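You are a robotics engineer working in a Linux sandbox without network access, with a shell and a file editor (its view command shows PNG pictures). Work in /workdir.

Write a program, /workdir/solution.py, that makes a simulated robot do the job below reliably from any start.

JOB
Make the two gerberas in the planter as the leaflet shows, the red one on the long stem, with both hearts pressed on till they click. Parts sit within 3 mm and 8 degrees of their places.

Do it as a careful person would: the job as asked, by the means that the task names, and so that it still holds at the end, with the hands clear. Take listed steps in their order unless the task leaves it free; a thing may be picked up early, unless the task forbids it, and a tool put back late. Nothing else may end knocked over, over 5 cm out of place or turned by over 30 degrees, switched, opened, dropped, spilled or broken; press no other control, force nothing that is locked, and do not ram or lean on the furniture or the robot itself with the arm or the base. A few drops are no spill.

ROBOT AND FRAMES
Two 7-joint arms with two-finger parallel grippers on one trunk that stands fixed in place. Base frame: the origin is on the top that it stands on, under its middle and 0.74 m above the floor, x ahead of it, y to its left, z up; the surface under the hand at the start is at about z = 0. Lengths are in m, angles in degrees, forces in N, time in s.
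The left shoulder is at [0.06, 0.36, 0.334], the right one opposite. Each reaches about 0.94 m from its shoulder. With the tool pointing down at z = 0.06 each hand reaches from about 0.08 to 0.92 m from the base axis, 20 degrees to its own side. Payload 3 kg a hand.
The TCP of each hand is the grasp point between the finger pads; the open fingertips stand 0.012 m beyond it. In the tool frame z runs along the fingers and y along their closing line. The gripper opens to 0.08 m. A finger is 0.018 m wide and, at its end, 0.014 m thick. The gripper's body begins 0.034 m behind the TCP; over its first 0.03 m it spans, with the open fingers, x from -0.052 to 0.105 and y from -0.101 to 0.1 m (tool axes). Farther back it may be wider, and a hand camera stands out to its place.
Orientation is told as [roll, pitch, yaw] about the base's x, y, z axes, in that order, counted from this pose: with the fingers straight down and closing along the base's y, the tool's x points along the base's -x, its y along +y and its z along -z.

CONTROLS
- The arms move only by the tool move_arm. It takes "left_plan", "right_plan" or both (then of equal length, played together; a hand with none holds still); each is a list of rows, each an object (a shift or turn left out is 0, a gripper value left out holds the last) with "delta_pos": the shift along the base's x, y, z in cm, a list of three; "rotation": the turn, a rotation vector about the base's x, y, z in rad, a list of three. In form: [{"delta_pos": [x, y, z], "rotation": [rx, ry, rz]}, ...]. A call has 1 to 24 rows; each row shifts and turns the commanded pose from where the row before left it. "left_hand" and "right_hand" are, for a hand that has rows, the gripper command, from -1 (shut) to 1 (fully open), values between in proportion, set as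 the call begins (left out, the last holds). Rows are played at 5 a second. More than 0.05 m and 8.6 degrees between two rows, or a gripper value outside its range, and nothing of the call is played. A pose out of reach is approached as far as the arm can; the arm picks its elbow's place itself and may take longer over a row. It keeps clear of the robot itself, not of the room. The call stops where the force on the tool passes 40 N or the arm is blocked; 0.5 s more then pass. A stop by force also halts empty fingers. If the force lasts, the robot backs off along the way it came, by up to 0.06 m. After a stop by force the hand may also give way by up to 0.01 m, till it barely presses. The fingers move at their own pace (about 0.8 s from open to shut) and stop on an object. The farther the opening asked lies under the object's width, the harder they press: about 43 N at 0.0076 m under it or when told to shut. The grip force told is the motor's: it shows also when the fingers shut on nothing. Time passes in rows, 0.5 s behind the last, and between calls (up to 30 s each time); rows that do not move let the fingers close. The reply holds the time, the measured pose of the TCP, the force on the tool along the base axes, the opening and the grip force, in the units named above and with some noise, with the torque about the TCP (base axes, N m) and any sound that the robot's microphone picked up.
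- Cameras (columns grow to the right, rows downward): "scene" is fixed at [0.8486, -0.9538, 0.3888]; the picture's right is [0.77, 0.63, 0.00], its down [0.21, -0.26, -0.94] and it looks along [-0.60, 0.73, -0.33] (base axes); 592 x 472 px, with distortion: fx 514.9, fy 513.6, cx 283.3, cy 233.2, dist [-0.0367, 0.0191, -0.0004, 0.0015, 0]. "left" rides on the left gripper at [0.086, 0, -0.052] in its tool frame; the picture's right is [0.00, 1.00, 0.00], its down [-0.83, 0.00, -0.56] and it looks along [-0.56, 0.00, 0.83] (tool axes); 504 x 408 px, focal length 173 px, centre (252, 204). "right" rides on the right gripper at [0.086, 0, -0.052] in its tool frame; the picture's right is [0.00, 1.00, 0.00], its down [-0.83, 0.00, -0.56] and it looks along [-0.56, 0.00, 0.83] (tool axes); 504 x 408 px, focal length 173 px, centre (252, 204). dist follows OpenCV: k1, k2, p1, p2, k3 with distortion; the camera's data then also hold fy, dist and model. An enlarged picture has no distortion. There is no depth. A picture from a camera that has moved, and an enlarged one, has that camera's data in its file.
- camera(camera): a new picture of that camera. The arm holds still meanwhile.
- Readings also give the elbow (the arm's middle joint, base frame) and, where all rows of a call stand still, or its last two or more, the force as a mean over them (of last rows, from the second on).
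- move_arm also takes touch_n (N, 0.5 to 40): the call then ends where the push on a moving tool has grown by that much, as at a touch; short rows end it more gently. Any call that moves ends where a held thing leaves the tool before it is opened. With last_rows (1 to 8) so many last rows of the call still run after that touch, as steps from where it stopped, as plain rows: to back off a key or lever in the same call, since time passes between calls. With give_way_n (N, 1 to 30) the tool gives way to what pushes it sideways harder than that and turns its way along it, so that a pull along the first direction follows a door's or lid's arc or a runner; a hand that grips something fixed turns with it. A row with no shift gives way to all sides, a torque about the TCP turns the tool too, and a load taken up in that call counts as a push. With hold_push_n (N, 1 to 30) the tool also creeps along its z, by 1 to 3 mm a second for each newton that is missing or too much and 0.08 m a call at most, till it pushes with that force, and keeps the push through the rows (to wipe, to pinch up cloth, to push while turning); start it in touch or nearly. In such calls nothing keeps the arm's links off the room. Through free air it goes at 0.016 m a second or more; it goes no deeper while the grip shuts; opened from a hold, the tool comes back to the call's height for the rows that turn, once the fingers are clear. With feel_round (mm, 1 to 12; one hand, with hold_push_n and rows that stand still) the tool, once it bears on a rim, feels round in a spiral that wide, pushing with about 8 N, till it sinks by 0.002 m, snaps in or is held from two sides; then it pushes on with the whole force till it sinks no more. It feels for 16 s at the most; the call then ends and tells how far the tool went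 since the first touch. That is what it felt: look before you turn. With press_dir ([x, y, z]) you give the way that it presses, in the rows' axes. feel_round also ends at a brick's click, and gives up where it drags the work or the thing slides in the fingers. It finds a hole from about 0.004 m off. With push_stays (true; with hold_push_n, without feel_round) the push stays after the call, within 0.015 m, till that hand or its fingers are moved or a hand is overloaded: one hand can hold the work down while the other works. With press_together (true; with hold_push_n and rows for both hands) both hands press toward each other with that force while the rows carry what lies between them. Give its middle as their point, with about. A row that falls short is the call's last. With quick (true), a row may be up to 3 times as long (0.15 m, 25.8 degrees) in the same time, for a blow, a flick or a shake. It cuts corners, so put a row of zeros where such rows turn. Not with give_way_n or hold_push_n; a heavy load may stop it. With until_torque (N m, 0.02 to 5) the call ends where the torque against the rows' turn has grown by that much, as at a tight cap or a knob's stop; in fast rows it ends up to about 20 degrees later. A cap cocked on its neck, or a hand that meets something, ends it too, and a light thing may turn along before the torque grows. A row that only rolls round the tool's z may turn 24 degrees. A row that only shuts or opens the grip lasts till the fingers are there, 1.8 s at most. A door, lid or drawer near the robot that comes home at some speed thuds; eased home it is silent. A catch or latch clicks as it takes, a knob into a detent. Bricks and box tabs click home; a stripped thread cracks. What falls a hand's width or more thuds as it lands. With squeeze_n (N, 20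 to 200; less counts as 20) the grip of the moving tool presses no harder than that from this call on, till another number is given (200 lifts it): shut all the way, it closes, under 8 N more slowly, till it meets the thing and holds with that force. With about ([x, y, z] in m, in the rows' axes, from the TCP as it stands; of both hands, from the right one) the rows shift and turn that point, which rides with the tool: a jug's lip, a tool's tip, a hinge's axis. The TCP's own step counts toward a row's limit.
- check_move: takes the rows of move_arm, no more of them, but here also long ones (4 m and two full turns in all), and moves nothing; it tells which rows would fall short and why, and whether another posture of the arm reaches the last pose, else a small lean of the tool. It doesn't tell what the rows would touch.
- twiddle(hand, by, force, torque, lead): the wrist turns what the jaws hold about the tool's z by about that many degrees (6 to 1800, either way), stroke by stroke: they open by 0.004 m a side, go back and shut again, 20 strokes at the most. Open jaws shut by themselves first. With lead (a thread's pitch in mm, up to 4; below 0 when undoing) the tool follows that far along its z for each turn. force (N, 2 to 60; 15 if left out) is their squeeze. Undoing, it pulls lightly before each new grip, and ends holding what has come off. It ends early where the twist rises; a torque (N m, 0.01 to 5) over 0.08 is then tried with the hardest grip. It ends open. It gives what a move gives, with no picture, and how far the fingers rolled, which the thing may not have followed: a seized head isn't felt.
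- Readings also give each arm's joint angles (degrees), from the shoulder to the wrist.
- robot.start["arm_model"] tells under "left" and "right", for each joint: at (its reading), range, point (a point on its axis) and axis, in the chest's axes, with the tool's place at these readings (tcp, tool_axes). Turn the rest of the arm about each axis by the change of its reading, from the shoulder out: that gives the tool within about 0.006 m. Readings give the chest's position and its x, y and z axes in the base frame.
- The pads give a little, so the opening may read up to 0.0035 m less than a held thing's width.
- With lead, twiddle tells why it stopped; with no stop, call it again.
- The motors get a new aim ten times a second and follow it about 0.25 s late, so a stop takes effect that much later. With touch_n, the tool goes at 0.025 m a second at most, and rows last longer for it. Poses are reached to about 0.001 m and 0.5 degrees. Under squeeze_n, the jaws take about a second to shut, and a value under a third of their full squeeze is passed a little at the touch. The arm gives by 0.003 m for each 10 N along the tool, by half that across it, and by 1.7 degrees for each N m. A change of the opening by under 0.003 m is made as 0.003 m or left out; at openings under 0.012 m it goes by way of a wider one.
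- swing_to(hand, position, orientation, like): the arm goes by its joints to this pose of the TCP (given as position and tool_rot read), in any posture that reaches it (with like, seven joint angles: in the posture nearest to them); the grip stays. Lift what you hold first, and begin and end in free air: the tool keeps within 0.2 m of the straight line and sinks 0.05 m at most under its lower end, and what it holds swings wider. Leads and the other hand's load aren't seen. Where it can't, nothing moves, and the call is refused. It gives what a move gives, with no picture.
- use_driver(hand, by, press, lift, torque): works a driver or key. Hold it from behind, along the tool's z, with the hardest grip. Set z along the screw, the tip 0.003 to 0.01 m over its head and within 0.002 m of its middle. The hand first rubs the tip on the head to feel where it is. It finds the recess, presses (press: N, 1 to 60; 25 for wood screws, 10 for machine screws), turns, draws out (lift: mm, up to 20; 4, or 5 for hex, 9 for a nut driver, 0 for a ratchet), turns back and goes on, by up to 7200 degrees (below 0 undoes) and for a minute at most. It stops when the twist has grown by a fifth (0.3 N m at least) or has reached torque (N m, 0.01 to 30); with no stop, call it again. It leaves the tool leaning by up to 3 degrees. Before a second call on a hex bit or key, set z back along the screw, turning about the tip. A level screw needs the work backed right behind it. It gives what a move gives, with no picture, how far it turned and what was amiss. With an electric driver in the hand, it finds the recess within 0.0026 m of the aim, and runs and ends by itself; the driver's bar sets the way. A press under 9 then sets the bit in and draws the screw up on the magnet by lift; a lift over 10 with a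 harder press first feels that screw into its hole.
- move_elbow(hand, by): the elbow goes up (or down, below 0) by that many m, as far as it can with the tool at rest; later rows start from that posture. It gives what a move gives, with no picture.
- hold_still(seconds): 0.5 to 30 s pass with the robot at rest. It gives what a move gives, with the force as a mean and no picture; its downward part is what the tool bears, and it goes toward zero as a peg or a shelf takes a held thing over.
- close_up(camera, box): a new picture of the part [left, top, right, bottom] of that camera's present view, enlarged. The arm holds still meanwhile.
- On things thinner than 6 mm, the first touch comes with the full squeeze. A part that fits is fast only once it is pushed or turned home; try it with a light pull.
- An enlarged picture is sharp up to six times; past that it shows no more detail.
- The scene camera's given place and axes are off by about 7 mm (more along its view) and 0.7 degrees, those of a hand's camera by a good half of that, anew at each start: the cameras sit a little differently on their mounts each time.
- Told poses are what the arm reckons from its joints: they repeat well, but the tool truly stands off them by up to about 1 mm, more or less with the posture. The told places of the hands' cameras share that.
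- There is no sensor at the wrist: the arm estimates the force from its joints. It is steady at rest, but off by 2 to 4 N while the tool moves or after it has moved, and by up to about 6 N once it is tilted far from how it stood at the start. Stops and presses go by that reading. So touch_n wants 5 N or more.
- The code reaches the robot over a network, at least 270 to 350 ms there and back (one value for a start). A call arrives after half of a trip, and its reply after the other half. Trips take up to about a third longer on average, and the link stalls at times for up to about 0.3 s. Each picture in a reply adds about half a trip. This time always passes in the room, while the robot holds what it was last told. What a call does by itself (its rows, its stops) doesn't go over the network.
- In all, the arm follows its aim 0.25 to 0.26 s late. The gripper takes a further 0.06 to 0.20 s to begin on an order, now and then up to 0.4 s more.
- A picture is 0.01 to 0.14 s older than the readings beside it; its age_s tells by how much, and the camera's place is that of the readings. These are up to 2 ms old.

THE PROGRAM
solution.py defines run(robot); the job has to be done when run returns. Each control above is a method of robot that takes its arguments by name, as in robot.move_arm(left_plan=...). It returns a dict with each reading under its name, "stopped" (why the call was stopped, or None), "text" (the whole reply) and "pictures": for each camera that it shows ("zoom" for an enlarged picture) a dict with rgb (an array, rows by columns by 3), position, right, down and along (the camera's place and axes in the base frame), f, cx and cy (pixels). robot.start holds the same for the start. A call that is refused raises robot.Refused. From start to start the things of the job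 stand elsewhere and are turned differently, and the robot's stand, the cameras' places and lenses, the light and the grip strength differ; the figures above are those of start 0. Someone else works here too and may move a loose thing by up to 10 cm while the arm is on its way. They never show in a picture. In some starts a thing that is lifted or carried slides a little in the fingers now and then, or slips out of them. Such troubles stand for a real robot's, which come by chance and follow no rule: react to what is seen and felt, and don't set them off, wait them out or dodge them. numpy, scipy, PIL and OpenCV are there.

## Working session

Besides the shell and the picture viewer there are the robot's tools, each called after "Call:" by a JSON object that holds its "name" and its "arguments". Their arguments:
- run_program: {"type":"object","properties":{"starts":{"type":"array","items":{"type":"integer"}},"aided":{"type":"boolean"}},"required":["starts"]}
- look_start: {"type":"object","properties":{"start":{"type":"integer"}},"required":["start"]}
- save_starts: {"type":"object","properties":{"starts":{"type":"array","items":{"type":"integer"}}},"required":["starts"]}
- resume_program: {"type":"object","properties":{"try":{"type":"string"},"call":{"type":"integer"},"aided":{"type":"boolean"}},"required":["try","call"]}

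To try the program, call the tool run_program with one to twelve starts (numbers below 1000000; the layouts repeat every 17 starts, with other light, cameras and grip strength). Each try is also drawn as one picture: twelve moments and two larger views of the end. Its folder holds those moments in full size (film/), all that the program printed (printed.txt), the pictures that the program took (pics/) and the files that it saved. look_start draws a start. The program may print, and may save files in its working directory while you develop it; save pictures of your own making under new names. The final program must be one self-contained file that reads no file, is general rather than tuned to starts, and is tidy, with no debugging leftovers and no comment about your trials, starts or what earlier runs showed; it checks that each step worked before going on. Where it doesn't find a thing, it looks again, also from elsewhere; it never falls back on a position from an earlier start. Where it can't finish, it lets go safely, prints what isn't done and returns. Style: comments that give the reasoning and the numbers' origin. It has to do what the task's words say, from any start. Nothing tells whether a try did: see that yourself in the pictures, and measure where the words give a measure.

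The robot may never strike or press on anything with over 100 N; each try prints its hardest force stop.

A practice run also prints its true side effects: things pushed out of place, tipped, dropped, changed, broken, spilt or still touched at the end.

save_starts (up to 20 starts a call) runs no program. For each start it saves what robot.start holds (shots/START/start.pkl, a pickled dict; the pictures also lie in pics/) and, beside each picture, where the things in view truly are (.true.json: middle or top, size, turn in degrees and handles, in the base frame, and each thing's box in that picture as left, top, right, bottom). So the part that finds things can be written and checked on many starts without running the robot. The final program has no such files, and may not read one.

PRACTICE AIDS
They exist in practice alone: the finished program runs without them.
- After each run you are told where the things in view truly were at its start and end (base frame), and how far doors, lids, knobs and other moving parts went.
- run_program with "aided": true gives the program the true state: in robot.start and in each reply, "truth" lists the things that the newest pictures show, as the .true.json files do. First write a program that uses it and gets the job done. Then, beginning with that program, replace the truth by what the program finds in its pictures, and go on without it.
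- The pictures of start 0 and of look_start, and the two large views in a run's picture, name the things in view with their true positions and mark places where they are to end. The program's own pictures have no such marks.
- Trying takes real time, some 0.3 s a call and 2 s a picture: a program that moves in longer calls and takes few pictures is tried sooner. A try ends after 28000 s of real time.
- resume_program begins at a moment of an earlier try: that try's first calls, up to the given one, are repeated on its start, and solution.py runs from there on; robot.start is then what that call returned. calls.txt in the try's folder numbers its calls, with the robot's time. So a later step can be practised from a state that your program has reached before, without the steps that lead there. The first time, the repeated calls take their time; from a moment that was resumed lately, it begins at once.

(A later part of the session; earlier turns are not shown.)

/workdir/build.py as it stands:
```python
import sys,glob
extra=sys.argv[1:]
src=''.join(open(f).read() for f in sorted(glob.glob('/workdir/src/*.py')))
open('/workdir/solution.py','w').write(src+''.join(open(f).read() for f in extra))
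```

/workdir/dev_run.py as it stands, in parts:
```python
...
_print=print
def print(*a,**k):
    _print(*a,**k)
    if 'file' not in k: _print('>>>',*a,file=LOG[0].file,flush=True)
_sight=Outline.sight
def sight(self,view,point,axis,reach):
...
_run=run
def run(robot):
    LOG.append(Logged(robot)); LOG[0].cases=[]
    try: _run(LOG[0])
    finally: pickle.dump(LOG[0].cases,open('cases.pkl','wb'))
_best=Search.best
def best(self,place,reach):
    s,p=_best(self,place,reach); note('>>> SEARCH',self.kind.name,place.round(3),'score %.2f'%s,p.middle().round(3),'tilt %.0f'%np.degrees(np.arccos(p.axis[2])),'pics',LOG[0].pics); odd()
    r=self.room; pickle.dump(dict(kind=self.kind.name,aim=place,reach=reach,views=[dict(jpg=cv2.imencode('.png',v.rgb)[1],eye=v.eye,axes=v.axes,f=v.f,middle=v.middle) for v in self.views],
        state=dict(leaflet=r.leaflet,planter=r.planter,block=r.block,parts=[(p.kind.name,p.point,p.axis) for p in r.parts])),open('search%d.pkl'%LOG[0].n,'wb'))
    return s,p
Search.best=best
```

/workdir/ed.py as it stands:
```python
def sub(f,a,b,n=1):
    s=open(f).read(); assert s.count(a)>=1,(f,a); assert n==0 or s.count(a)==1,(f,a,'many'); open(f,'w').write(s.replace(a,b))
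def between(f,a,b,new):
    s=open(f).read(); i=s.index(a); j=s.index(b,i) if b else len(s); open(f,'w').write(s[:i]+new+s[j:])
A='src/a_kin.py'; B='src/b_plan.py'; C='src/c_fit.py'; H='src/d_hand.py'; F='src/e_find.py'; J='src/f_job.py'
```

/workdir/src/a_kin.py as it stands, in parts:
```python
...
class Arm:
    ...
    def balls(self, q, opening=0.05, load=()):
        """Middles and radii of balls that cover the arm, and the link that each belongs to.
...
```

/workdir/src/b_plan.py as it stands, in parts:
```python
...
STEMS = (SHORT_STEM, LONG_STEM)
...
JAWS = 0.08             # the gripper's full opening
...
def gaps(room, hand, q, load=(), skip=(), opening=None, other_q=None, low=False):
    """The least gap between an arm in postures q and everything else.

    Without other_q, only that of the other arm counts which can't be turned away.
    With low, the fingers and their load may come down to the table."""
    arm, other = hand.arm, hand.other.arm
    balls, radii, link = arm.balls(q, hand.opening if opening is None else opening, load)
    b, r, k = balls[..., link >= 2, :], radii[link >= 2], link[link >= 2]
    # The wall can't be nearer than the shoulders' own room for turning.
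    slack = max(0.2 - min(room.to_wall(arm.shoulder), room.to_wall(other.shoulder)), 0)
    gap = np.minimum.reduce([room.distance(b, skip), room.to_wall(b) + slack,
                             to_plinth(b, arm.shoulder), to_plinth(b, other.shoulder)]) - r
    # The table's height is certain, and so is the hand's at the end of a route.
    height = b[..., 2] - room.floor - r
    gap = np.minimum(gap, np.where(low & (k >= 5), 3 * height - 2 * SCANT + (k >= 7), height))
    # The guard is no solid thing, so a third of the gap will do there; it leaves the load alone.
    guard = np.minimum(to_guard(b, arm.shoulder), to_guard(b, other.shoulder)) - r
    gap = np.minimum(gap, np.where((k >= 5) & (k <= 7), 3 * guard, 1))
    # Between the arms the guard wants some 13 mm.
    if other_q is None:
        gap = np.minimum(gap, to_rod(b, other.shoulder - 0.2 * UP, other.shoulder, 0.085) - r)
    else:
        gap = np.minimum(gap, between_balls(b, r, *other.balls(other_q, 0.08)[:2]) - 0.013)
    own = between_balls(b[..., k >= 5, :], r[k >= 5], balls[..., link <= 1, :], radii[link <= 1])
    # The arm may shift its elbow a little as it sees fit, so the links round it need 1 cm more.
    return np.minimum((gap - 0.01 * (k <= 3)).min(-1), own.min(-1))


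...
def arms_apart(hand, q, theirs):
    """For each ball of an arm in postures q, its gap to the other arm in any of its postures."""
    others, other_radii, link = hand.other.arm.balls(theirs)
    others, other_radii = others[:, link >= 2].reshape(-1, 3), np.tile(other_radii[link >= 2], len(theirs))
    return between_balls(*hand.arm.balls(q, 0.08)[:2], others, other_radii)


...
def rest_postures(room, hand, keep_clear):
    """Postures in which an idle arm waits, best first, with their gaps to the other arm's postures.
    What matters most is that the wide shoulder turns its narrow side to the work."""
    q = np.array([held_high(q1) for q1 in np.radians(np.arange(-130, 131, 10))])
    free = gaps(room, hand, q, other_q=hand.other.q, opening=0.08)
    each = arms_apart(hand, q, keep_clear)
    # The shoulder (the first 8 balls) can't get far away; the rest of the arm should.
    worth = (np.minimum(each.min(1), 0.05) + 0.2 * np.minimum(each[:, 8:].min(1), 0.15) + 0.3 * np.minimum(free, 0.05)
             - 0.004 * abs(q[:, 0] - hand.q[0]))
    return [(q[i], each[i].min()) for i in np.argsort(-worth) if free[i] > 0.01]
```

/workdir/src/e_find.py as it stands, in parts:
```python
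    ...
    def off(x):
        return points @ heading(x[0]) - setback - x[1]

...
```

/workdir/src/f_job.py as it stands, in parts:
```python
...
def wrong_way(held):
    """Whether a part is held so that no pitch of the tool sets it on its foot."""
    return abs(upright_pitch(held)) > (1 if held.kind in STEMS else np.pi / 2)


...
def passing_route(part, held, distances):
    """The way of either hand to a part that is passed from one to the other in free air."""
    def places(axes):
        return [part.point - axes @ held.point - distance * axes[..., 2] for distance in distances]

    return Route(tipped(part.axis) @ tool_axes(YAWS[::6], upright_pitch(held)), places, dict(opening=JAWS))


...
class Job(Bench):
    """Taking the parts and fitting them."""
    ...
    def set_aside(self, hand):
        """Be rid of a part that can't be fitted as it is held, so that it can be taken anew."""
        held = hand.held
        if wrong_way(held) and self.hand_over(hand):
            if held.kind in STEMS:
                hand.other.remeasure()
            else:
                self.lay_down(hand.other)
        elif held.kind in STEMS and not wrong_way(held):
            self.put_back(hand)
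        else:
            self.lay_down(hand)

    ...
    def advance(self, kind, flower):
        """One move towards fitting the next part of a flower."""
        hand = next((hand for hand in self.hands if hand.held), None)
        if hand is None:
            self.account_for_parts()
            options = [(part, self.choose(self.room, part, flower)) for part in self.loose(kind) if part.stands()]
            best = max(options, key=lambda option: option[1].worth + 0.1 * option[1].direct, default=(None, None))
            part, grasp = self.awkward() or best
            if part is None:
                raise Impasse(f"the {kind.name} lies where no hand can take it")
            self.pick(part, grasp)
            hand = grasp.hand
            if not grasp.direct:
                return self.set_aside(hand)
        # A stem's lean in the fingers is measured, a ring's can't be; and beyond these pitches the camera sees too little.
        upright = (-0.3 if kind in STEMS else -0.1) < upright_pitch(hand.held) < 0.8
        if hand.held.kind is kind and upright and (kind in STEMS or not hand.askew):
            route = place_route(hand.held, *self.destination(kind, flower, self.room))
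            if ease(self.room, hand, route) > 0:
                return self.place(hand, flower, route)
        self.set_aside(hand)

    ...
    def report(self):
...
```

```bash
cd /workdir && cat > /tmp/e.py <<'E'
from ed import *
sub(J,'''        # A stem's lean in the fingers is measured, a ring's can't be; and beyond these pitches the camera sees too little.
''','''        # Beyond these pitches the camera would see too little. A stem's lean can be measured, a ring's can't.
''')
sub(B,'other.balls(other_q, 0.08)','other.balls(other_q, JAWS)')
sub(B,'hand.arm.balls(q, 0.08)','hand.arm.balls(q, JAWS)',0)
sub(B,'opening=0.08','opening=JAWS'); sub(J,'opening=0.08','opening=JAWS')
sub(J,'elif held.kind in STEMS and not wrong_way(held):','elif held.kind in self.holes and not wrong_way(held):')
between(J,'def run(robot):',None,'''def run(robot):
    job = Job(robot)
    # Whatever ends the work, the hands still let go and clear off.
    for stage in (job.work, job.leave):
        try:
            stage()
        except Exception as trouble:
            print(trouble)
    job.report()
''')
sub('dev_run.py','''    _print(*a,**k)
''','''    _print(*a,**k)
    if a and isinstance(a[0],Exception) and not isinstance(a[0],Trouble): _print(__import__('traceback').format_exc())
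''')
E
PYTHONPATH=. python3 /tmp/e.py; python3 build.py; cat w9.py | head -40; time python3 w9.py 5 2>&1 | tail -15;  cat w7.py | head -20
```

```text
from mock import *
for n in map(int,sys.argv[1:]):
    j=Job(Mock(n)); room_from_truth(j,truth(n)); out=[]
    for k,step in enumerate(STEPS):
        for f,kind in enumerate(step):
            part,g=max([(p,j.choose(j.room,p,f)) for p in j.loose(kind)],key=lambda o:o[1].worth+.1*o[1].direct)
            pl=max(ease(j.room,h,place_route(as_gripped(kind,p),*j.destination(kind,f,j.room))) for h in j.hands for p in (0,.25,.5))
            out.append('%s%s%.0f/%.0f'%(g.hand.name[0],'' if g.direct else '*',1000*g.worth,1000*pl))
            j.room.parts.remove(part); mouth,depth,_=j.destination(kind,f,j.room); q=Part(kind,mouth+(kind.height-depth)*UP); j.flowers[f].append(q); j.room.parts.append(q)
    print(n,' '.join(out),flush=True)
5 l20/20 l20/20 l15/20 l*15/20 l17/20 l20/20 r*17/20 r18/20 l20/20 r*-2/20
from dd import *
def load(f):
    d=pickle.load(open(f,'rb')); return d,K[d['kind']],mkroom(d['state']),[unpack(v) for v in d['views']]
if __name__=='__main__':
  ims=[]
  for f in sys.argv[1:]:
    r,n=f.split(':'); d,kind,room,V=load(glob.glob(f'runs/{r}*/search{n}.pkl')[0]); S=Search(V,kind,room); s,p=S.best(d['aim'],d['reach']); print(f,round(s,2),p.middle().round(3),p.axis.round(2))
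    for v,c in zip(V,S.colours):
        im=v.rgb.copy(); cv2.circle(im,tuple(v.pixels(p.middle()).astype(int).tolist()),int(kind.radius*v.scale(p.point)),(0,0,255),2); ims+=[im,np.uint8(np.dstack([c]*3)*255)]
  grid(ims,'g1.png',6,280,226)
real	0m41.754s
user	0m40.579s
sys	0m0.674s
```

```bash
cd /workdir && python3 build.py dev_truth.py dev_log.py dev_run.py && df -h . | tail -1 && cat dev_truth.py | head -30
```

```text
/dev/vda        252G  4.6G   77G   6% /

# ---- development only: the room from the true state
NAMES={'short green stem':SHORT_STEM,'long green stem':LONG_STEM,'green sepal ring':SEPAL,'large yellow petal ring':LARGE_YELLOW,'large red petal ring':LARGE_RED,'small yellow petal ring':SMALL_YELLOW,'small red petal ring':SMALL_RED,'brown flower heart':HEART}
def room_from_truth(job,T,first=True):
    room=job.room
    for t in T:
        c=np.array(t['centre']); yaw=np.radians(t['yaw'])
        if t['name']=='leaflet':
            back=heading(yaw+np.pi/2); back*=np.sign(back@c)
            room.leaflet=(level(c)-back*0.0965,back,0.215)
        elif t['name']=='stick planter':
            if room.planter is None or apart(room.planter[0],c)>0.004:
                room.planter=(level(c)+UP*.052,yaw)
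                s=[room.planter[0]+k*0.0595*heading(yaw) for k in(-1,1)]
                job.sockets=sorted(s,key=lambda p:p[1])
        elif t['name']=='stem block': room.block=(level(c)+UP*.03,yaw)
        elif t['name'] in NAMES:
            k=NAMES[t['name']]; p=level(c)+UP*k.height
            if t['foot_top_z'][0]>0.01 or t['tilt']>10: continue
            old=[o for o in job.loose(k) if apart(o.point,p)<0.12]
            if old and (not first or min(apart(o.point,p) for o in old)<.01): min(old,key=lambda o:apart(o.point,p)).point=p
            elif not any(h.held and h.held.kind is k and apart(h.tcp,p)<0.02 for h in job.hands): room.parts.append(Part(k,p))
    if first:
        m,b,_=room.leaflet; pts=[p.point for p in room.parts]+[m+k*.21*np.cross(UP,b) for k in(-1,1)]+[h.arm.shoulder for h in job.hands]
        job.table=cv2.convexHull(np.array(pts,np.float32)[:,:2].copy())
```

Call:
{"name": "run_program", "arguments": {"starts": [136,137,138,139,140,141,142,143,144,145,146,147]}}

```text
start 136: the program ran to its end; ended at 748 s after 458 calls; force stops 0; side effects: none; picture: runs/037_start136/film.png
truly, at the start (base frame, m): stick planter middle [0.245, -0.263, 0.026], turned 68.0 degrees; long green stem middle [0.341, -0.1, 0.083], turned 53.0 degrees; green sepal ring middle [0.082, -0.2, 0.006], turned 174.0 degrees; large red petal ring middle [0.246, -0.012, 0.006], turned 173.0 degrees; small red petal ring middle [0.345, -0.389, 0.006], turned -42.0 degrees; short green stem middle [0.421, -0.161, 0.066], turned 53.0 degrees; green sepal ring middle [0.535, -0.541, 0.006], turned 144.0 degrees; large yellow petal ring middle [0.505, -0.276, 0.006], turned 121.0 degrees; small yellow petal ring middle [0.098, 0.068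, 0.006], turned 41.0 degrees; brown flower heart middle [0.249, 0.127, 0.007], turned 31.0 degrees; brown flower heart middle [0.577, -0.195, 0.007], turned -92.0 degrees; leaflet middle [0.616, -0.026, 0.133], turned -45.0 degrees; stem block middle [0.381, -0.131, 0.015], turned -37.0 degrees
truly, at the end (base frame, m): stick planter middle [0.245, -0.263, 0.026], turned 68.0 degrees; long green stem middle [0.267, -0.209, 0.103], turned 43.0 degrees; green sepal ring middle [0.224, -0.317, 0.116], turned 151.0 degrees; large red petal ring middle [0.267, -0.21, 0.162], turned -177.0 degrees; small red petal ring middle [0.266, -0.21, 0.173], turned -17.0 degrees; short green stem middle [0.224, -0.317, 0.086], turned 9.0 degrees; green sepal ring middle [0.267, -0.209, 0.151], turned -156.0 degrees; large yellow petal ring middle [0.224, -0.317, 0.127], turned -35.0 degrees; small yellow petal ring middle [0.224, -0.317, 0.138], turned -31.0 degrees; brown flower heart middle [0.267, -0.21, 0.186], turned -7.0 degrees; brown flower heart middle [0.224, -0.317, 0.151], turned 99.0 degrees
the heart has slipped out of the fingers
Both gerberas are made.

start 137: the program ran to its end; ended at 614 s after 375 calls; force stops 0; side effects: none; picture: runs/037_start137/film.png
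truly, at the start (base frame, m): stick planter middle [0.274, -0.184, 0.026], turned 42.0 degrees; long green stem middle [0.368, -0.049, 0.083], turned 45.0 degrees; green sepal ring middle [0.059, -0.176, 0.006], turned -52.0 degrees; large red petal ring middle [0.204, -0.013, 0.006], turned -97.0 degrees; small red petal ring middle [0.525, -0.165, 0.006], turned -43.0 degrees; short green stem middle [0.438, -0.12, 0.066], turned 45.0 degrees; green sepal ring middle [0.317, -0.346, 0.006], turned 84.0 degrees; large yellow petal ring middle [0.508, -0.299, 0.006], turned 127.0 degrees; small yellow petal ring middle [0.199, 0.157, 0.006], turned -64.0 degrees; brown flower heart middle [0.09, -0.057, 0.007], turned -49.0 degrees; brown flower heart middle [0.411, -0.374, 0.007], turned -77.0 degrees; leaflet middle [0.628, -0.032, 0.133], turned -41.0 degrees; stem block middle [0.403, -0.084, 0.015], turned -45.0 degrees
truly, at the end (base frame, m): stick planter middle [0.274, -0.184, 0.026], turned 42.0 degrees; long green stem middle [0.317, -0.145, 0.103], turned 35.0 degrees; green sepal ring middle [0.317, -0.146, 0.151], turned 52.0 degrees; large red petal ring middle [0.318, -0.146, 0.162], turned -97.0 degrees; small red petal ring middle [0.317, -0.146, 0.173], turned -71.0 degrees; short green stem middle [0.23, -0.223, 0.086], turned 24.0 degrees; green sepal ring middle [0.231, -0.223, 0.116], turned 89.0 degrees; large yellow petal ring middle [0.23, -0.223, 0.127], turned -43.0 degrees; small yellow petal ring middle [0.23, -0.223, 0.138], turned 31.0 degrees; brown flower heart middle [0.317, -0.145, 0.186], turned -59.0 degrees; brown flower heart middle [0.23, -0.223, 0.151], turned 98.0 degrees
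Both gerberas are made.

start 138: the program ran to its end; ended at 713 s after 444 calls; force stops 0; side effects: none; picture: runs/037_start138/film.png
truly, at the start (base frame, m): stick planter middle [0.337, 0.206, 0.026], turned -145.0 degrees; long green stem middle [0.409, 0.134, 0.083], turned -45.0 degrees; green sepal ring middle [0.48, 0.381, 0.006], turned -70.0 degrees; large red petal ring middle [0.185, 0.287, 0.006], turned 88.0 degrees; small red petal ring middle [0.313, -0.167, 0.006], turned -173.0 degrees; short green stem middle [0.338, 0.063, 0.066], turned -45.0 degrees; green sepal ring middle [0.175, 0.116, 0.006], turned 123.0 degrees; large yellow petal ring middle [0.277, -0.02, 0.006], turned -144.0 degrees; small yellow petal ring middle [0.588, 0.249, 0.006], turned 134.0 degrees; brown flower heart middle [0.443, 0.073, 0.007], turned 144.0 degrees; brown flower heart middle [0.105, 0.062, 0.007], turned 60.0 degrees; leaflet middle [0.582, -0.028, 0.133], turned -135.0 degrees; stem block middle [0.373, 0.099, 0.015], turned -135.0 degrees
truly, at the end (base frame, m): stick planter middle [0.337, 0.206, 0.026], turned -145.0 degrees; long green stem middle [0.384, 0.24, 0.103], turned -55.0 degrees; green sepal ring middle [0.384, 0.24, 0.151], turned -80.0 degrees; large red petal ring middle [0.384, 0.24, 0.162], turned 32.0 degrees; small red petal ring middle [0.384, 0.239, 0.173], turned -131.0 degrees; short green stem middle [0.289, 0.172, 0.086], turned -10.0 degrees; green sepal ring middle [0.289, 0.172, 0.116], turned 119.0 degrees; large yellow petal ring middle [0.29, 0.172, 0.127], turned -78.0 degrees; small yellow petal ring middle [0.29, 0.172, 0.138], turned 39.0 degrees; brown flower heart middle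 [0.289, 0.172, 0.151], turned 179.0 degrees; brown flower heart middle [0.384, 0.24, 0.186], turned 51.0 degrees
the right hand has no room there
the right hand has no room there
the right hand has no room there
Both gerberas are made.

start 139: the program ran to its end; ended at 765 s after 436 calls; force stops 0; side effects: none; picture: runs/037_start139/film.png
truly, at the start (base frame, m): stick planter middle [0.22, -0.165, 0.026], turned 72.0 degrees; long green stem middle [0.338, -0.055, 0.083], turned 48.0 degrees; green sepal ring middle [0.011, -0.188, 0.006], turned 35.0 degrees; large red petal ring middle [0.31, 0.158, 0.006], turned 151.0 degrees; small red petal ring middle [0.467, -0.285, 0.006], turned 140.0 degrees; short green stem middle [0.412, -0.122, 0.066], turned 48.0 degrees; green sepal ring middle [0.456, -0.504, 0.006], turned -61.0 degrees; large yellow petal ring middle [0.541, -0.173, 0.006], turned -54.0 degrees; small yellow petal ring middle [0.077, 0.116, 0.006], turned 34.0 degrees; brown flower heart middle [0.449, -0.012, 0.007], turned 17.0 degrees; brown flower heart middle [0.385, -0.268, 0.007], turned 94.0 degrees; leaflet middle [0.606, 0.029, 0.133], turned -42.0 degrees; stem block middle [0.375, -0.088, 0.015], turned -42.0 degrees
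truly, at the end (base frame, m): stick planter middle [0.22, -0.165, 0.026], turned 72.0 degrees; long green stem middle [0.238, -0.11, 0.103], turned 44.0 degrees; green sepal ring middle [0.202, -0.22, 0.116], turned -77.0 degrees; large red petal ring middle [0.238, -0.109, 0.162], turned 111.0 degrees; small red petal ring middle [0.238, -0.11, 0.173], turned 120.0 degrees; short green stem middle [0.202, -0.22, 0.086], turned 133.0 degrees; green sepal ring middle [0.238, -0.109, 0.151], turned 44.0 degrees; large yellow petal ring middle [0.202, -0.22, 0.127], turned 11.0 degrees; small yellow petal ring middle [0.203, -0.22, 0.138], turned -97.0 degrees; brown flower heart middle [0.238, -0.109, 0.186], turned -8.0 degrees; brown flower heart middle [0.202, -0.22, 0.151], turned 59.0 degrees
the large yellow ring is not where it was
no free way for the right arm
Both gerberas are made.

start 140: the program ran to its end; ended at 775 s after 490 calls; force stops 0; side effects: none; picture: runs/037_start140/film.png
truly, at the start (base frame, m): stick planter middle [0.273, 0.177, 0.026], turned -128.0 degrees; long green stem middle [0.433, 0.125, 0.083], turned -46.0 degrees; green sepal ring middle [0.343, 0.392, 0.006], turned -34.0 degrees; large red petal ring middle [0.532, 0.303, 0.006], turned -162.0 degrees; small red petal ring middle [0.202, -0.219, 0.006], turned -152.0 degrees; short green stem middle [0.36, 0.056, 0.066], turned -46.0 degrees; green sepal ring middle [0.127, 0.067, 0.006], turned -36.0 degrees; large yellow petal ring middle [0.285, -0.032, 0.006], turned -46.0 degrees; small yellow petal ring middle [0.652, 0.421, 0.006], turned -52.0 degrees; brown flower heart middle [0.404, 0.257, 0.007], turned -96.0 degrees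; brown flower heart middle [0.152, 0.208, 0.007], turned -57.0 degrees; leaflet middle [0.586, 0.01, 0.133], turned -131.0 degrees; stem block middle [0.397, 0.09, 0.015], turned -136.0 degrees
truly, at the end (base frame, m): stick planter middle [0.273, 0.177, 0.026], turned -128.0 degrees; long green stem middle [0.308, 0.223, 0.103], turned -31.0 degrees; green sepal ring middle [0.237, 0.132, 0.116], turned -174.0 degrees; large red petal ring middle [0.308, 0.223, 0.162], turned 132.0 degrees; small red petal ring middle [0.307, 0.224, 0.173], turned -157.0 degrees; short green stem middle [0.237, 0.132, 0.086], turned -31.0 degrees; green sepal ring middle [0.307, 0.223, 0.151], turned -67.0 degrees; large yellow petal ring middle [0.237, 0.132, 0.127], turned -76.0 degrees; small yellow petal ring middle [0.237, 0.132, 0.138], turned -129.0 degrees; brown flower heart middle [0.307, 0.224, 0.186], turned -100.0 degrees; brown flower heart middle [0.237, 0.132, 0.151], turned -27.0 degrees
the large yellow ring is not where it was
Both gerberas are made.

start 141: the program ran to its end; ended at 838 s after 518 calls; force stops 0; side effects: none; picture: runs/037_start141/film.png
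truly, at the start (base frame, m): stick planter middle [0.238, -0.271, 0.026], turned 91.0 degrees; long green stem middle [0.349, -0.09, 0.083], turned 23.0 degrees; green sepal ring middle [0.063, -0.226, 0.006], turned -173.0 degrees; large red petal ring middle [0.225, -0.024, 0.006], turned 129.0 degrees; small red petal ring middle [0.489, -0.402, 0.006], turned -55.0 degrees; short green stem middle [0.388, -0.182, 0.066], turned 23.0 degrees; green sepal ring middle [0.344, -0.386, 0.006], turned 138.0 degrees; large yellow petal ring middle [0.61, -0.256, 0.006], turned -123.0 degrees; small yellow petal ring middle [0.29, 0.22, 0.006], turned -169.0 degrees; brown flower heart middle [0.085, 0.016, 0.007], turned -164.0 degrees; brown flower heart middle [0.477, -0.206, 0.007], turned 111.0 degrees; leaflet middle [0.596, 0.008, 0.133], turned -45.0 degrees; stem block middle [0.368, -0.136, 0.015], turned -67.0 degrees
truly, at the end (base frame, m): stick planter middle [0.238, -0.271, 0.026], turned 91.0 degrees; long green stem middle [0.237, -0.213, 0.103], turned 20.0 degrees; green sepal ring middle [0.237, -0.213, 0.151], turned -154.0 degrees; large red petal ring middle [0.238, -0.213, 0.162], turned 135.0 degrees; small red petal ring middle [0.237, -0.213, 0.173], turned -34.0 degrees; short green stem middle [0.239, -0.329, 0.086], turned 98.0 degrees; green sepal ring middle [0.239, -0.329, 0.116], turned 94.0 degrees; large yellow petal ring middle [0.239, -0.329, 0.127], turned 132.0 degrees; small yellow petal ring middle [0.239, -0.329, 0.138], turned 76.0 degrees; brown flower heart middle [0.238, -0.213, 0.186], turned 129.0 degrees; brown flower heart middle [0.239, -0.329, 0.151], turned 57.0 degrees
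the left hand has no room there
the small yellow ring has slipped out of the fingers
Both gerberas are made.

start 142: the program ran to its end; ended at 754 s after 453 calls; force stops 0; side effects: none; picture: runs/037_start142/film.png
truly, at the start (base frame, m): stick planter middle [0.178, 0.099, 0.026], turned -9.0 degrees; long green stem middle [0.379, 0.311, 0.083], turned 17.0 degrees; green sepal ring middle [0.431, 0.079, 0.006], turned 108.0 degrees; large red petal ring middle [0.344, 0.482, 0.006], turned 13.0 degrees; small red petal ring middle [0.353, -0.175, 0.006], turned -68.0 degrees; short green stem middle [0.408, 0.215, 0.066], turned 17.0 degrees; green sepal ring middle [0.245, -0.044, 0.006], turned -161.0 degrees; large yellow petal ring middle [0.405, -0.017, 0.006], turned -175.0 degrees; small yellow petal ring middle [0.272, 0.214, 0.006], turned 127.0 degrees; brown flower heart middle [0.119, 0.228, 0.007], turned -49.0 degrees; brown flower heart middle [0.199, -0.25, 0.007], turned 85.0 degrees; leaflet middle [0.664, 0.119, 0.133], turned -91.0 degrees; pen pot middle [0.69, -0.398, 0.049], turned -76.0 degrees; stem block middle [0.393, 0.263, 0.015], turned -73.0 degrees
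truly, at the end (base frame, m): stick planter middle [0.258, 0.061, 0.026], turned -8.0 degrees; long green stem middle [0.201, 0.069, 0.103], turned 23.0 degrees; large red petal ring middle [0.201, 0.069, 0.162], turned -57.0 degrees; small red petal ring middle [0.201, 0.069, 0.173], turned -67.0 degrees; short green stem middle [0.316, 0.053, 0.086], turned 12.0 degrees; large yellow petal ring middle [0.315, 0.053, 0.127], turned -140.0 degrees; small yellow petal ring middle [0.315, 0.053, 0.138], turned 53.0 degrees; brown flower heart middle [0.201, 0.069, 0.186], turned 18.0 degrees; brown flower heart middle [0.316, 0.053, 0.151], turned 40.0 degrees
the right hand has no room there
the right hand has no room there
the socket is not where it was
Both gerberas are made.

start 143: the program ran to its end; ended at 694 s after 440 calls; force stops 0; side effects: none; picture: runs/037_start143/film.png
truly, at the start (base frame, m): stick planter middle [0.264, -0.294, 0.026], turned -112.0 degrees; long green stem middle [0.337, -0.077, 0.083], turned 38.0 degrees; green sepal ring middle [0.306, 0.066, 0.006], turned 151.0 degrees; large red petal ring middle [0.24, -0.014, 0.006], turned 130.0 degrees; small red petal ring middle [0.397, -0.421, 0.006], turned 133.0 degrees; short green stem middle [0.398, -0.156, 0.066], turned 38.0 degrees; green sepal ring middle [0.442, -0.045, 0.006], turned 179.0 degrees; large yellow petal ring middle [0.537, -0.53, 0.006], turned -95.0 degrees; small yellow petal ring middle [0.136, -0.108, 0.006], turned 18.0 degrees; brown flower heart middle [0.116, 0.115, 0.007], turned 91.0 degrees; brown flower heart middle [0.462, -0.261, 0.007], turned 121.0 degrees; leaflet middle [0.556, 0.079, 0.133], turned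 -48.0 degrees; stem block middle [0.368, -0.116, 0.015], turned -52.0 degrees
truly, at the end (base frame, m): stick planter middle [0.264, -0.294, 0.026], turned -112.0 degrees; long green stem middle [0.285, -0.241, 0.103], turned 11.0 degrees; green sepal ring middle [0.242, -0.349, 0.116], turned -45.0 degrees; large red petal ring middle [0.285, -0.241, 0.162], turned 115.0 degrees; small red petal ring middle [0.285, -0.241, 0.173], turned 173.0 degrees; short green stem middle [0.242, -0.349, 0.086], turned 82.0 degrees; green sepal ring middle [0.285, -0.241, 0.151], turned 163.0 degrees; large yellow petal ring middle [0.242, -0.349, 0.127], turned -114.0 degrees; small yellow petal ring middle [0.242, -0.349, 0.138], turned 69.0 degrees; brown flower heart middle [0.285, -0.241, 0.186], turned 95.0 degrees; brown flower heart middle [0.242, -0.349, 0.151], turned 151.0 degrees
Both gerberas are made.

start 144: the program ran to its end; ended at 767 s after 507 calls; force stops 0; side effects: none; picture: runs/037_start144/film.png
truly, at the start (base frame, m): stick planter middle [0.317, -0.227, 0.026], turned 45.0 degrees; long green stem middle [0.4, -0.045, 0.083], turned 50.0 degrees; green sepal ring middle [0.139, -0.195, 0.006], turned -92.0 degrees; large red petal ring middle [0.296, 0.036, 0.006], turned -151.0 degrees; small red petal ring middle [0.458, -0.387, 0.006], turned -110.0 degrees; short green stem middle [0.477, -0.109, 0.066], turned 50.0 degrees; green sepal ring middle [0.601, -0.375, 0.006], turned -179.0 degrees; large yellow petal ring middle [0.516, -0.24, 0.006], turned -161.0 degrees; small yellow petal ring middle [0.231, -0.127, 0.006], turned -33.0 degrees; brown flower heart middle [0.095, 0.066, 0.007],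 turned -94.0 degrees; brown flower heart middle [0.411, -0.557, 0.007], turned 90.0 degrees; leaflet middle [0.577, 0.069, 0.133], turned -47.0 degrees; stem block middle [0.439, -0.077, 0.015], turned -40.0 degrees
truly, at the end (base frame, m): stick planter middle [0.317, -0.227, 0.026], turned 45.0 degrees; long green stem middle [0.359, -0.185, 0.103], turned 40.0 degrees; green sepal ring middle [0.276, -0.267, 0.116], turned -111.0 degrees; large red petal ring middle [0.359, -0.185, 0.162], turned -175.0 degrees; small red petal ring middle [0.359, -0.186, 0.173], turned -76.0 degrees; short green stem middle [0.276, -0.267, 0.086], turned 45.0 degrees; green sepal ring middle [0.359, -0.185, 0.151], turned -143.0 degrees; large yellow petal ring middle [0.276, -0.267, 0.127], turned -161.0 degrees; small yellow petal ring middle [0.276, -0.268, 0.138], turned -83.0 degrees; brown flower heart middle [0.359, -0.185, 0.186], turned -59.0 degrees; brown flower heart middle [0.276, -0.267, 0.151], turned 125.0 degrees
the left hand did not get there: stopped in row 2 (left hand): the force on the tool changed by as much as was asked; the commanded pose now lies on the row's line, as far along as the tool got
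the right hand did not get there: stopped in row 2 (right hand): the force on the tool changed by as much as was asked; the commanded pose now lies on the row's line, as far along as the tool got
the small red ring is not where it was
Both gerberas are made.

start 145: the program ran to its end; ended at 800 s after 503 calls; force stops 0; side effects: none; picture: runs/037_start145/film.png
truly, at the start (base frame, m): stick planter middle [0.251, -0.226, 0.026], turned -147.0 degrees; long green stem middle [0.341, -0.059, 0.083], turned 45.0 degrees; green sepal ring middle [0.1, -0.148, 0.006], turned -98.0 degrees; large red petal ring middle [0.168, -0.008, 0.006], turned -157.0 degrees; small red petal ring middle [0.557, -0.326, 0.006], turned 162.0 degrees; short green stem middle [0.411, -0.13, 0.066], turned 45.0 degrees; green sepal ring middle [0.421, -0.338, 0.006], turned -118.0 degrees; large yellow petal ring middle [0.338, -0.453, 0.006], turned 177.0 degrees; small yellow petal ring middle [0.166, 0.197, 0.006], turned -171.0 degrees; brown flower heart middle [0.258, 0.054, 0.007], turned -92.0 degrees; brown flower heart middle [0.325, -0.292, 0.007], turned 93.0 degrees; leaflet middle [0.511, 0.052, 0.133], turned -38.0 degrees; stem block middle [0.376, -0.094, 0.015], turned -45.0 degrees
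truly, at the end (base frame, m): stick planter middle [0.251, -0.226, 0.026], turned -147.0 degrees; long green stem middle [0.3, -0.195, 0.103], turned 35.0 degrees; green sepal ring middle [0.202, -0.257, 0.116], turned 177.0 degrees; large red petal ring middle [0.3, -0.195, 0.162], turned -137.0 degrees; small red petal ring middle [0.3, -0.195, 0.173], turned -119.0 degrees; short green stem middle [0.202, -0.257, 0.086], turned 20.0 degrees; green sepal ring middle [0.3, -0.195, 0.151], turned -118.0 degrees; large yellow petal ring middle [0.202, -0.257, 0.127], turned -42.0 degrees; small yellow petal ring middle [0.202, -0.257, 0.138], turned -51.0 degrees; brown flower heart middle [0.202, -0.257, 0.151], turned 144.0 degrees; brown flower heart middle [0.3, -0.195, 0.186], turned 132.0 degrees
the fingers missed the small yellow ring
Both gerberas are made.

start 146: the program ran to its end; ended at 724 s after 452 calls; force stops 0; side effects: none; picture: runs/037_start146/film.png
truly, at the start (base frame, m): stick planter middle [0.326, -0.204, 0.026], turned -47.0 degrees; long green stem middle [0.365, -0.058, 0.083], turned 58.0 degrees; green sepal ring middle [0.131, 0.061, 0.006], turned -116.0 degrees; large red petal ring middle [0.3, 0.072, 0.006], turned 66.0 degrees; small red petal ring middle [0.255, -0.277, 0.006], turned 146.0 degrees; short green stem middle [0.45, -0.111, 0.066], turned 58.0 degrees; green sepal ring middle [0.495, -0.502, 0.006], turned 28.0 degrees; large yellow petal ring middle [0.534, -0.184, 0.006], turned -36.0 degrees; small yellow petal ring middle [0.187, 0.168, 0.006], turned 171.0 degrees; brown flower heart middle [0.153, -0.067, 0.007], turned -14.0 degrees; brown flower heart middle [0.645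, -0.406, 0.007], turned -35.0 degrees; leaflet middle [0.627, 0.021, 0.133], turned -43.0 degrees; stem block middle [0.408, -0.084, 0.015], turned -32.0 degrees
truly, at the end (base frame, m): stick planter middle [0.326, -0.204, 0.026], turned -47.0 degrees; long green stem middle [0.287, -0.162, 0.103], turned 109.0 degrees; green sepal ring middle [0.365, -0.247, 0.116], turned 159.0 degrees; large red petal ring middle [0.287, -0.162, 0.162], turned 96.0 degrees; small red petal ring middle [0.287, -0.162, 0.173], turned -163.0 degrees; short green stem middle [0.365, -0.247, 0.086], turned 64.0 degrees; green sepal ring middle [0.287, -0.162, 0.151], turned 138.0 degrees; large yellow petal ring middle [0.366, -0.247, 0.127], turned -37.0 degrees; small yellow petal ring middle [0.366, -0.247, 0.138], turned 95.0 degrees; brown flower heart middle [0.365, -0.247, 0.151], turned 56.0 degrees; brown flower heart middle [0.287, -0.162, 0.186], turned 40.0 degrees
the large red ring is not where it was
Both gerberas are made.

start 147: the program ran to its end; ended at 581 s after 391 calls; force stops 0; side effects: none; picture: runs/037_start147/film.png
truly, at the start (base frame, m): stick planter middle [0.248, -0.26, 0.026], turned 121.0 degrees; long green stem middle [0.34, -0.107, 0.083], turned 56.0 degrees; green sepal ring middle [0.13, -0.074, 0.006], turned -73.0 degrees; large red petal ring middle [0.19, 0.042, 0.006], turned 139.0 degrees; small red petal ring middle [0.54, -0.18, 0.006], turned 129.0 degrees; short green stem middle [0.423, -0.163, 0.066], turned 56.0 degrees; green sepal ring middle [0.564, -0.347, 0.006], turned -102.0 degrees; large yellow petal ring middle [0.589, -0.496, 0.006], turned 49.0 degrees; small yellow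 petal ring middle [0.056, 0.12, 0.006], turned 38.0 degrees; brown flower heart middle [0.346, 0.064, 0.007], turned 22.0 degrees; brown flower heart middle [0.5, -0.42, 0.007], turned 4.0 degrees; leaflet middle [0.602, 0.016, 0.133], turned -48.0 degrees; stem block middle [0.381, -0.135, 0.015], turned -34.0 degrees
truly, at the end (base frame, m): stick planter middle [0.248, -0.26, 0.026], turned 121.0 degrees; long green stem middle [0.218, -0.211, 0.103], turned 62.0 degrees; green sepal ring middle [0.277, -0.31, 0.116], turned 153.0 degrees; large red petal ring middle [0.218, -0.211, 0.162], turned 149.0 degrees; small red petal ring middle [0.218, -0.211, 0.173], turned 100.0 degrees; short green stem middle [0.277, -0.31, 0.086], turned -14.0 degrees; green sepal ring middle [0.218, -0.211, 0.151], turned -94.0 degrees; large yellow petal ring middle [0.277, -0.31, 0.127], turned 65.0 degrees; small yellow petal ring middle [0.277, -0.31, 0.138], turned 8.0 degrees; brown flower heart middle [0.277, -0.31, 0.151], turned -17.0 degrees; brown flower heart middle [0.217, -0.211, 0.186], turned 59.0 degrees
Both gerberas are made.
```

```bash
cd /workdir; grep -n -B14 -A4 "did not get there" runs/037_start144/log.txt | cut -c1-250; echo; grep -n -B12 -A14 "missed" runs/037_start145/log.txt | grep -v "close_up.*look_closely" | cut -c1-220
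```

```text
305-233 478s move_arm left grip<pick<pick t=369.6 [0.2764,-0.2683,0.2285] [0.3,-0.1,0.1] F[0.0,-0.7,-0.3] w=0.0338 q=[69,26,2,98,-1,56,72]  
306-234 479s swing_to left swing<follow<travel t=371.8 [0.341,-0.1653,0.2548] [-12.9,-6.4,2.3] F[0.4,0.5,0.8] w=0.0338 q=[62,8,0,126,0,32,63] dq=0.4  
307-235 480s swing_to left swing<follow<travel t=373.8 [0.2941,0.0343,0.1162] [-0.1,0.0,-10.2] F[-0.3,-0.4,0.8] w=0.0338 q=[56,2,-1,156,0,22,44] dq=1.2  
308-236 481s check_move left can_go<approach<pick  
309-237 481s close_up left look_at<measure<pick #82  
310-   sight 0.83 [2.4 2.2 0. ] measure
311-238 482s check_move left can_go<measure<pick  
312-239 484s move_arm left go<measure<pick t=379.3 [0.3544,0.0238,0.057] [-0.1,0.0,-10.1] F[0.1,-0.2,-0.4] w=0.0338 q=[51,18,-2,146,2,16,37]  
313-240 485s close_up left look_at<measure<pick #83  
314-   sight 0.82 [ 0.6 -0.1  0. ] measure
315-241 487s move_arm left go<pick<pick t=383.0 [0.2964,0.0358,0.0466] [-0.1,0.0,-10.2] F[1.0,0.7,-0.1] w=0.0338 q=[55,15,-1,154,2,10,42]  
316-242 488s move_arm left go<pick<pick t=385.5 [0.2973,0.0364,0.0163] [-0.1,0.0,-10.2] F[-1.4,0.4,0.8] w=0.0338 q=[55,22,0,153,2,6,42] stopped in row 2 (left hand): the force on the tool changed by as much as was asked; the commanded pose now lies o
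317-243 489s move_arm left grip<pick<pick t=386.5 [0.2973,0.0363,0.0164] [-0.1,0.0,-10.2] F[-1.3,0.5,0.9] w=0.0338 q=[55,22,0,153,2,6,42]  
318-244 491s move_arm left go<pick<pick t=388.1 [0.2971,0.037,0.1164] [-0.1,0.0,-10.2] F[-0.4,-0.5,-0.4] w=0.0338 q=[55,2,-2,156,0,22,43]  
319:>>> the left hand did not get there: stopped in row 2 (left hand): the force on the tool changed by as much as was asked; the commanded pose now lies on the row's line, as far along as the tool got
320-245 492s swing_to left swing<follow<take_stock t=390.6 [0.4307,-0.0372,0.4404] [-0.3,-0.1,-25.3] F[-0.1,0.8,-0.2] w=0.0338 q=[49,-4,-2,107,0,77,22] dq=1.6  
321-246 494s swing_to left swing<follow<take_stock t=393.0 [0.3326,0.1302,0.7674] [0.2,-0.2,-40.1] F[-0.9,-1.7,-0.2] w=0.0338 q=[45,-9,-4,57,-1,131,1] dq=4.7  
322-247 495s swing_to right swing<follow<take_stock t=394.5 [0.3326,-0.1297,0.7669] [-0.2,0.1,40.2] F[2.9,-2.6,0.7] w=0.031 q=[32,-8,7,57,1,131,-1] dq=8.3  
323-248 496s camera left look<look_closely<take_stock #84  
--
349-PICK large red ring [0.297 0.035 0.011] right worth 0.020 pitch 0.00 True tilt 0
350-272 534s move_arm right grip<pick<pick t=426.2 [0.1834,0.0637,0.1733] [0.0,-0.3,-15.0] F[-0.6,-0.1,2.7] w=0.0327 q=[66,-2,8,148,0,34,89]  
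351-273 536s swing_to right swing<follow<travel t=428.1 [0.296,0.0353,0.1165] [0.1,0.1,-10.0] F[-0.3,-0.6,2.1] w=0.0327 q=[57,9,2,145,0,26,69] dq=1.8  
352-274 537s check_move right can_go<approach<pick  
353-275 538s close_up right look_at<measure<pick #102  
354-   sight 0.78 [ 0.4 -0.3  0. ] measure
355-276 538s check_move right can_go<measure<pick  
356-277 542s move_arm right go<measure<pick t=433.6 [0.3575,0.0241,0.0572] [0.1,-0.1,-10.1] F[-0.1,-0.3,-0.1] w=0.0327 q=[52,21,0,139,0,19,62]  
357-278 544s close_up right look_at<measure<pick #103  
358-   sight 0.74 [ 0.9 -0.2  0. ] measure
359-279 548s move_arm right go<pick<pick t=437.4 [0.2975,0.0357,0.0458] [0.1,-0.1,-10.1] F[2.1,-0.2,1.0] w=0.0327 q=[58,21,0,144,-1,16,70]  
360-280 550s move_arm right go<pick<pick t=439.8 [0.2978,0.0352,0.0164] [0.1,-0.1,-10.1] F[1.3,0.0,4.2] w=0.0327 q=[58,26,0,142,-1,12,70] stopped in row 2 (right hand): the force on the tool changed by as much as was asked; the commanded pose now lie
361-281 552s move_arm right grip<pick<pick t=440.8 [0.2978,0.0352,0.0164] [0.1,-0.1,-10.1] F[1.3,0.3,4.3] w=0.0327 q=[58,26,0,142,-1,12,70]  
362-282 554s move_arm right go<pick<pick t=442.4 [0.298,0.0345,0.116] [-0.1,0.1,-10.0] F[1.9,0.1,-1.0] w=0.0327 q=[58,9,1,145,0,26,69]  
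363:>>> the right hand did not get there: stopped in row 2 (right hand): the force on the tool changed by as much as was asked; the commanded pose now lies on the row's line, as far along as the tool got
364-283 556s swing_to left swing<follow<take_stock t=443.7 [0.3325,0.1305,0.7668] [-0.1,0.0,-40.1] F[-0.5,-1.4,-0.2] w=0.0338 q=[45,-9,-4,58,-1,131,1] dq=4.6  
365-284 559s swing_to right swing<follow<take_stock t=446.9 [0.5315,-0.1402,0.4503] [0.1,-0.3,24.8] F[0.2,-0.1,-0.2] w=0.0327 q=[26,-8,-1,110,0,77,0] dq=1.5  
366-285 561s swing_to right swing<follow<take_stock t=448.7 [0.4615,-0.1039,0.6274] [0.0,-0.1,32.4] F[0.1,-1.1,0.0] w=0.0327 q=[29,-8,3,84,0,104,0] dq=3.4  
367-286 564s swing_to right swing<follow<take_stock t=450.4 [0.3329,-0.1297,0.7677] [-0.2,-0.3,40.3] F[2.3,1.3,1.7] w=0.0327 q=[32,-9,7,57,1,131,-1] dq=8.6  

373-288 597s swing_to right swing<follow<travel t=466.2 [0.2474,0.1946,0.2342] [0.1,-1.6,70.2] F[0.7,1.0,0.3] w=0.0316 q=[70,12,2,119,0,48,1] dq=1.5  
374-289 598s swing_to right swing<follow<travel t=467.5 [0.1661,0.198,0.1173] [-0.1,-0.3,75.0] F[2.0,0.8,0.6] w=0.0316 q=[78,22,2,124,-1,34,5] dq=1.7  
375-290 598s check_move right can_go<approach<pick  
376-291 600s close_up right look_at<measure<pick #90  
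377-   sight 0.86 [-0.  -0.4  0. ] measure
378-292 602s move_arm right go<pick<pick t=472.1 [0.1682,0.1977,0.0466] [0.1,0.2,75.0] F[1.6,-0.6,0.3] w=0.0316 q=[77,32,2,122,-2,27,5]  
379-293 604s move_arm right go<pick<pick t=474.1 [0.167,0.1979,0.0169] [0.1,0.2,75.0] F[0.9,0.4,1.1] w=0.0316 q=[77,36,2,121,-2,24,6]  
380-294 605s close_up right look_at<sighted<close_on #91  
381-   sight 0.08 [-5.3 -1.9  0. ] sighted
382-295 606s move_arm right grip<close_on<pick t=476.2 [0.1669,0.1973,0.0163] [0.1,0.2,75.0] F[1.5,0.1,0.7] w=0.0 q=[77,36,2,121,-2,24,6]  
383-296 607s move_arm right grip<pick<pick t=477.6 [0.1669,0.1973,0.0163] [0.1,0.2,75.0] F[1.4,0.2,0.7] w=0.033 q=[77,36,2,121,-2,24,6]  
384-297 608s move_arm right go<pick<pick t=479.3 [0.1663,0.1967,0.1165] [0.1,0.2,75.0] F[1.6,-0.4,-0.5] w=0.033 q=[76,22,3,124,-2,34,6]  
385:>>> the fingers missed the small yellow ring
386-298 610s swing_to right swing<follow<withdraw t=481.1 [0.1949,0.1416,0.3003] [0.0,-0.1,69.7] F[1.3,-0.1,1.2] w=0.033 q=[71,-3,4,127,0,56,5] dq=3.7  
387-299 611s swing_to left swing<follow<take_stock t=482.5 [0.3331,0.1302,0.7667] [-0.1,0.0,-39.9] F[-2.2,-1.1,1.6] w=0.0314 q=[46,-9,-5,57,-1,131,1] dq=5.9  
388-300 613s swing_to right swing<follow<take_stock t=484.7 [0.3996,0.0436,0.3744] [0.1,0.2,47.4] F[1.6,1.3,0.4] w=0.033 q=[46,-5,4,118,0,67,2] dq=2.1  
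389-301 614s swing_to right swing<follow<take_stock t=486.4 [0.5311,-0.1409,0.4505] [-0.1,0.0,25.0] F[0.8,0.0,0.3] w=0.033 q=[25,-8,0,110,0,78,0] dq=0.3  
390-302 615s swing_to right swing<follow<take_stock t=488.1 [0.4614,-0.1042,0.6273] [-0.3,-0.1,32.4] F[0.6,-0.5,0.2] w=0.033 q=[28,-8,4,84,0,104,0] dq=4.6  
391-303 616s swing_to right swing<follow<take_stock t=489.9 [0.3331,-0.1302,0.7673] [-0.1,-0.2,40.0] F[0.8,0.2,0.5] w=0.033 q=[37,-9,2,58,0,131,0] dq=3.0  
392-304 617s camera left look<look_closely<take_stock #92  
```

```bash
cd /workdir && for r in 138 141 142; do echo == $r; grep -n "PICK\|fall short\|>>>" runs/037_start$r/log.txt | cut -c1-230 | grep -B3 -A3 "no room"; done; grep -h "sight.*measure" runs/037*/log.txt | awk '{print $2}' | sort | head -8 | xargs; grep -h "sight.*shows" runs/037*/log.txt | awk '{print $2}' | sort | head -8 | xargs; grep -h "sight.*sighted" runs/037*/log.txt | awk '{print $2}' | sort | head -8 | xargs;  grep -h "sight.*calibrate" runs/037*/log.txt | awk '{print $2}' | sort | head -8 | xargs; grep -h SHORT runs/037*/log.txt | awk '{print $(NF-5),$(NF-4),$(NF-3)}' | grep -o "calls [0-9]*" | sort | uniq -c
```

```text
== 138
295:PICK large red ring [0.186 0.286 0.011] right worth 0.018 pitch -0.18 False tilt 0
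304:233 457s check_move right can_go<approach<pick  {'right hand would fall short': "row 4, 5 (row 4: the arm would meet the robot's body; short by 0.012 m and 0.0 degrees; no clear posture reaches the last pose from here; it does
306:235 459s check_move right can_go<approach<pick  {'right hand would fall short': "row 4, 5 (row 4: the arm would meet the robot's body; short by 0.009 m and 0.0 degrees; no clear posture reaches the last pose from here; it does
307:>>> the right hand has no room there
308:PICK large red ring [0.186 0.286 0.011] right worth 0.005 pitch 0.25 False tilt 0
312:239 475s check_move right can_go<approach<pick  {'right hand would fall short': "row 5 (row 5: the arm would meet the robot's body; short by 0.012 m and 0.0 degrees; no clear posture reaches the last pose from here; it does wi
314:241 477s check_move right can_go<approach<pick  {'right hand would fall short': "row 5 (row 5: the arm would meet the robot's body; short by 0.012 m and 0.0 degrees; no clear posture reaches the last pose from here; it does wi
315:>>> the right hand has no room there
316:PICK large red ring [0.186 0.286 0.011] right worth 0.002 pitch -0.35 False tilt 0
322:247 496s check_move right can_go<approach<pick  {'right hand would fall short': "row 5 (row 5: the arm would meet the robot's body; short by 0.03 m and 0.0 degrees; no clear posture reaches the last pose from here; it does wit
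324:249 498s check_move right can_go<approach<pick  {'right hand would fall short': "row 5 (row 5: the arm would meet the robot's body; short by 0.03 m and 0.0 degrees; no clear posture reaches the last pose from here; it does wit
325:>>> the right hand has no room there
326:PICK large red ring [0.186 0.286 0.011] left worth 0.001 pitch 0.68 False tilt 0
363:PICK large red ring [ 0.208 -0.05   0.011] left worth 0.020 pitch 0.00 True tilt 0
403:PICK small yellow ring [0.589 0.248 0.011] left worth 0.020 pitch 0.00 True tilt 0
== 141
221:171 416s check_move left can_go<approach<pick  {'left hand would fall short': "row 4 (row 4: the arm would meet the robot's body; short by 0.016 m and 0.0 degrees; no clear posture reaches the last pose from here; it does with
225:175 420s check_move left can_go<approach<pick  {'left hand would fall short': "row 4 (row 4: the arm would meet the robot's body; short by 0.005 m and 0.0 degrees; no clear posture reaches the last pose from here; it does with
228:178 423s check_move left can_go<approach<pick  {'left hand would fall short': "row 5 (row 5: the arm would meet the robot's body; short by 0.013 m and 0.0 degrees; no clear posture reaches the last pose from here; it does with
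229:>>> the left hand has no room there
230:PICK sepal ring [ 0.062 -0.226  0.011] left worth 0.011 pitch 0.68 False tilt 0
262:PICK sepal ring [ 0.379 -0.322  0.011] left worth 0.020 pitch 0.00 True tilt 0
303:PICK large yellow ring [ 0.609 -0.255  0.011] left worth 0.018 pitch 0.25 True tilt 0
== 142
79:PICK heart [0.117 0.228 0.014] right worth 0.003 pitch 0.00 False tilt 0
84:67 211s check_move right can_go<approach<pick  {'right hand would fall short': "row 1, 3, 4 (row 1: the arm would meet the robot's body; short by 0.01 m and 0.0 degrees; no clear posture reaches the last pose from here; it does
85:>>> the right hand has no room there
86:PICK heart [0.117 0.228 0.014] right worth 0.002 pitch 0.25 False tilt 0
90:71 241s check_move right can_go<approach<pick  {'right hand would fall short': "row 5 (row 5: the arm would meet the robot's body; short by 0.005 m and 0.0 degrees; no clear posture reaches the last pose from here; it does with
91:>>> the right hand has no room there
92:PICK heart [0.117 0.228 0.014] right worth -0.003 pitch -0.35 False tilt 0
116:PICK short stem [0.408 0.215 0.131] right worth 0.020 pitch 0.00 True tilt 0
146:>>> the socket is not where it was
0.04 0.06 0.12 0.53 0.54 0.56 0.57 0.57
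0.52 0.53 0.55 0.57 0.57 0.58 0.58 0.59
0.08 0.46 0.47 0.47 0.48 0.51 0.51 0.52
0.15 0.18 0.43 0.44 0.45 0.47 0.51 0.54
     54 calls 2
     29 calls 3
     13 calls 4
     20 calls 5
```

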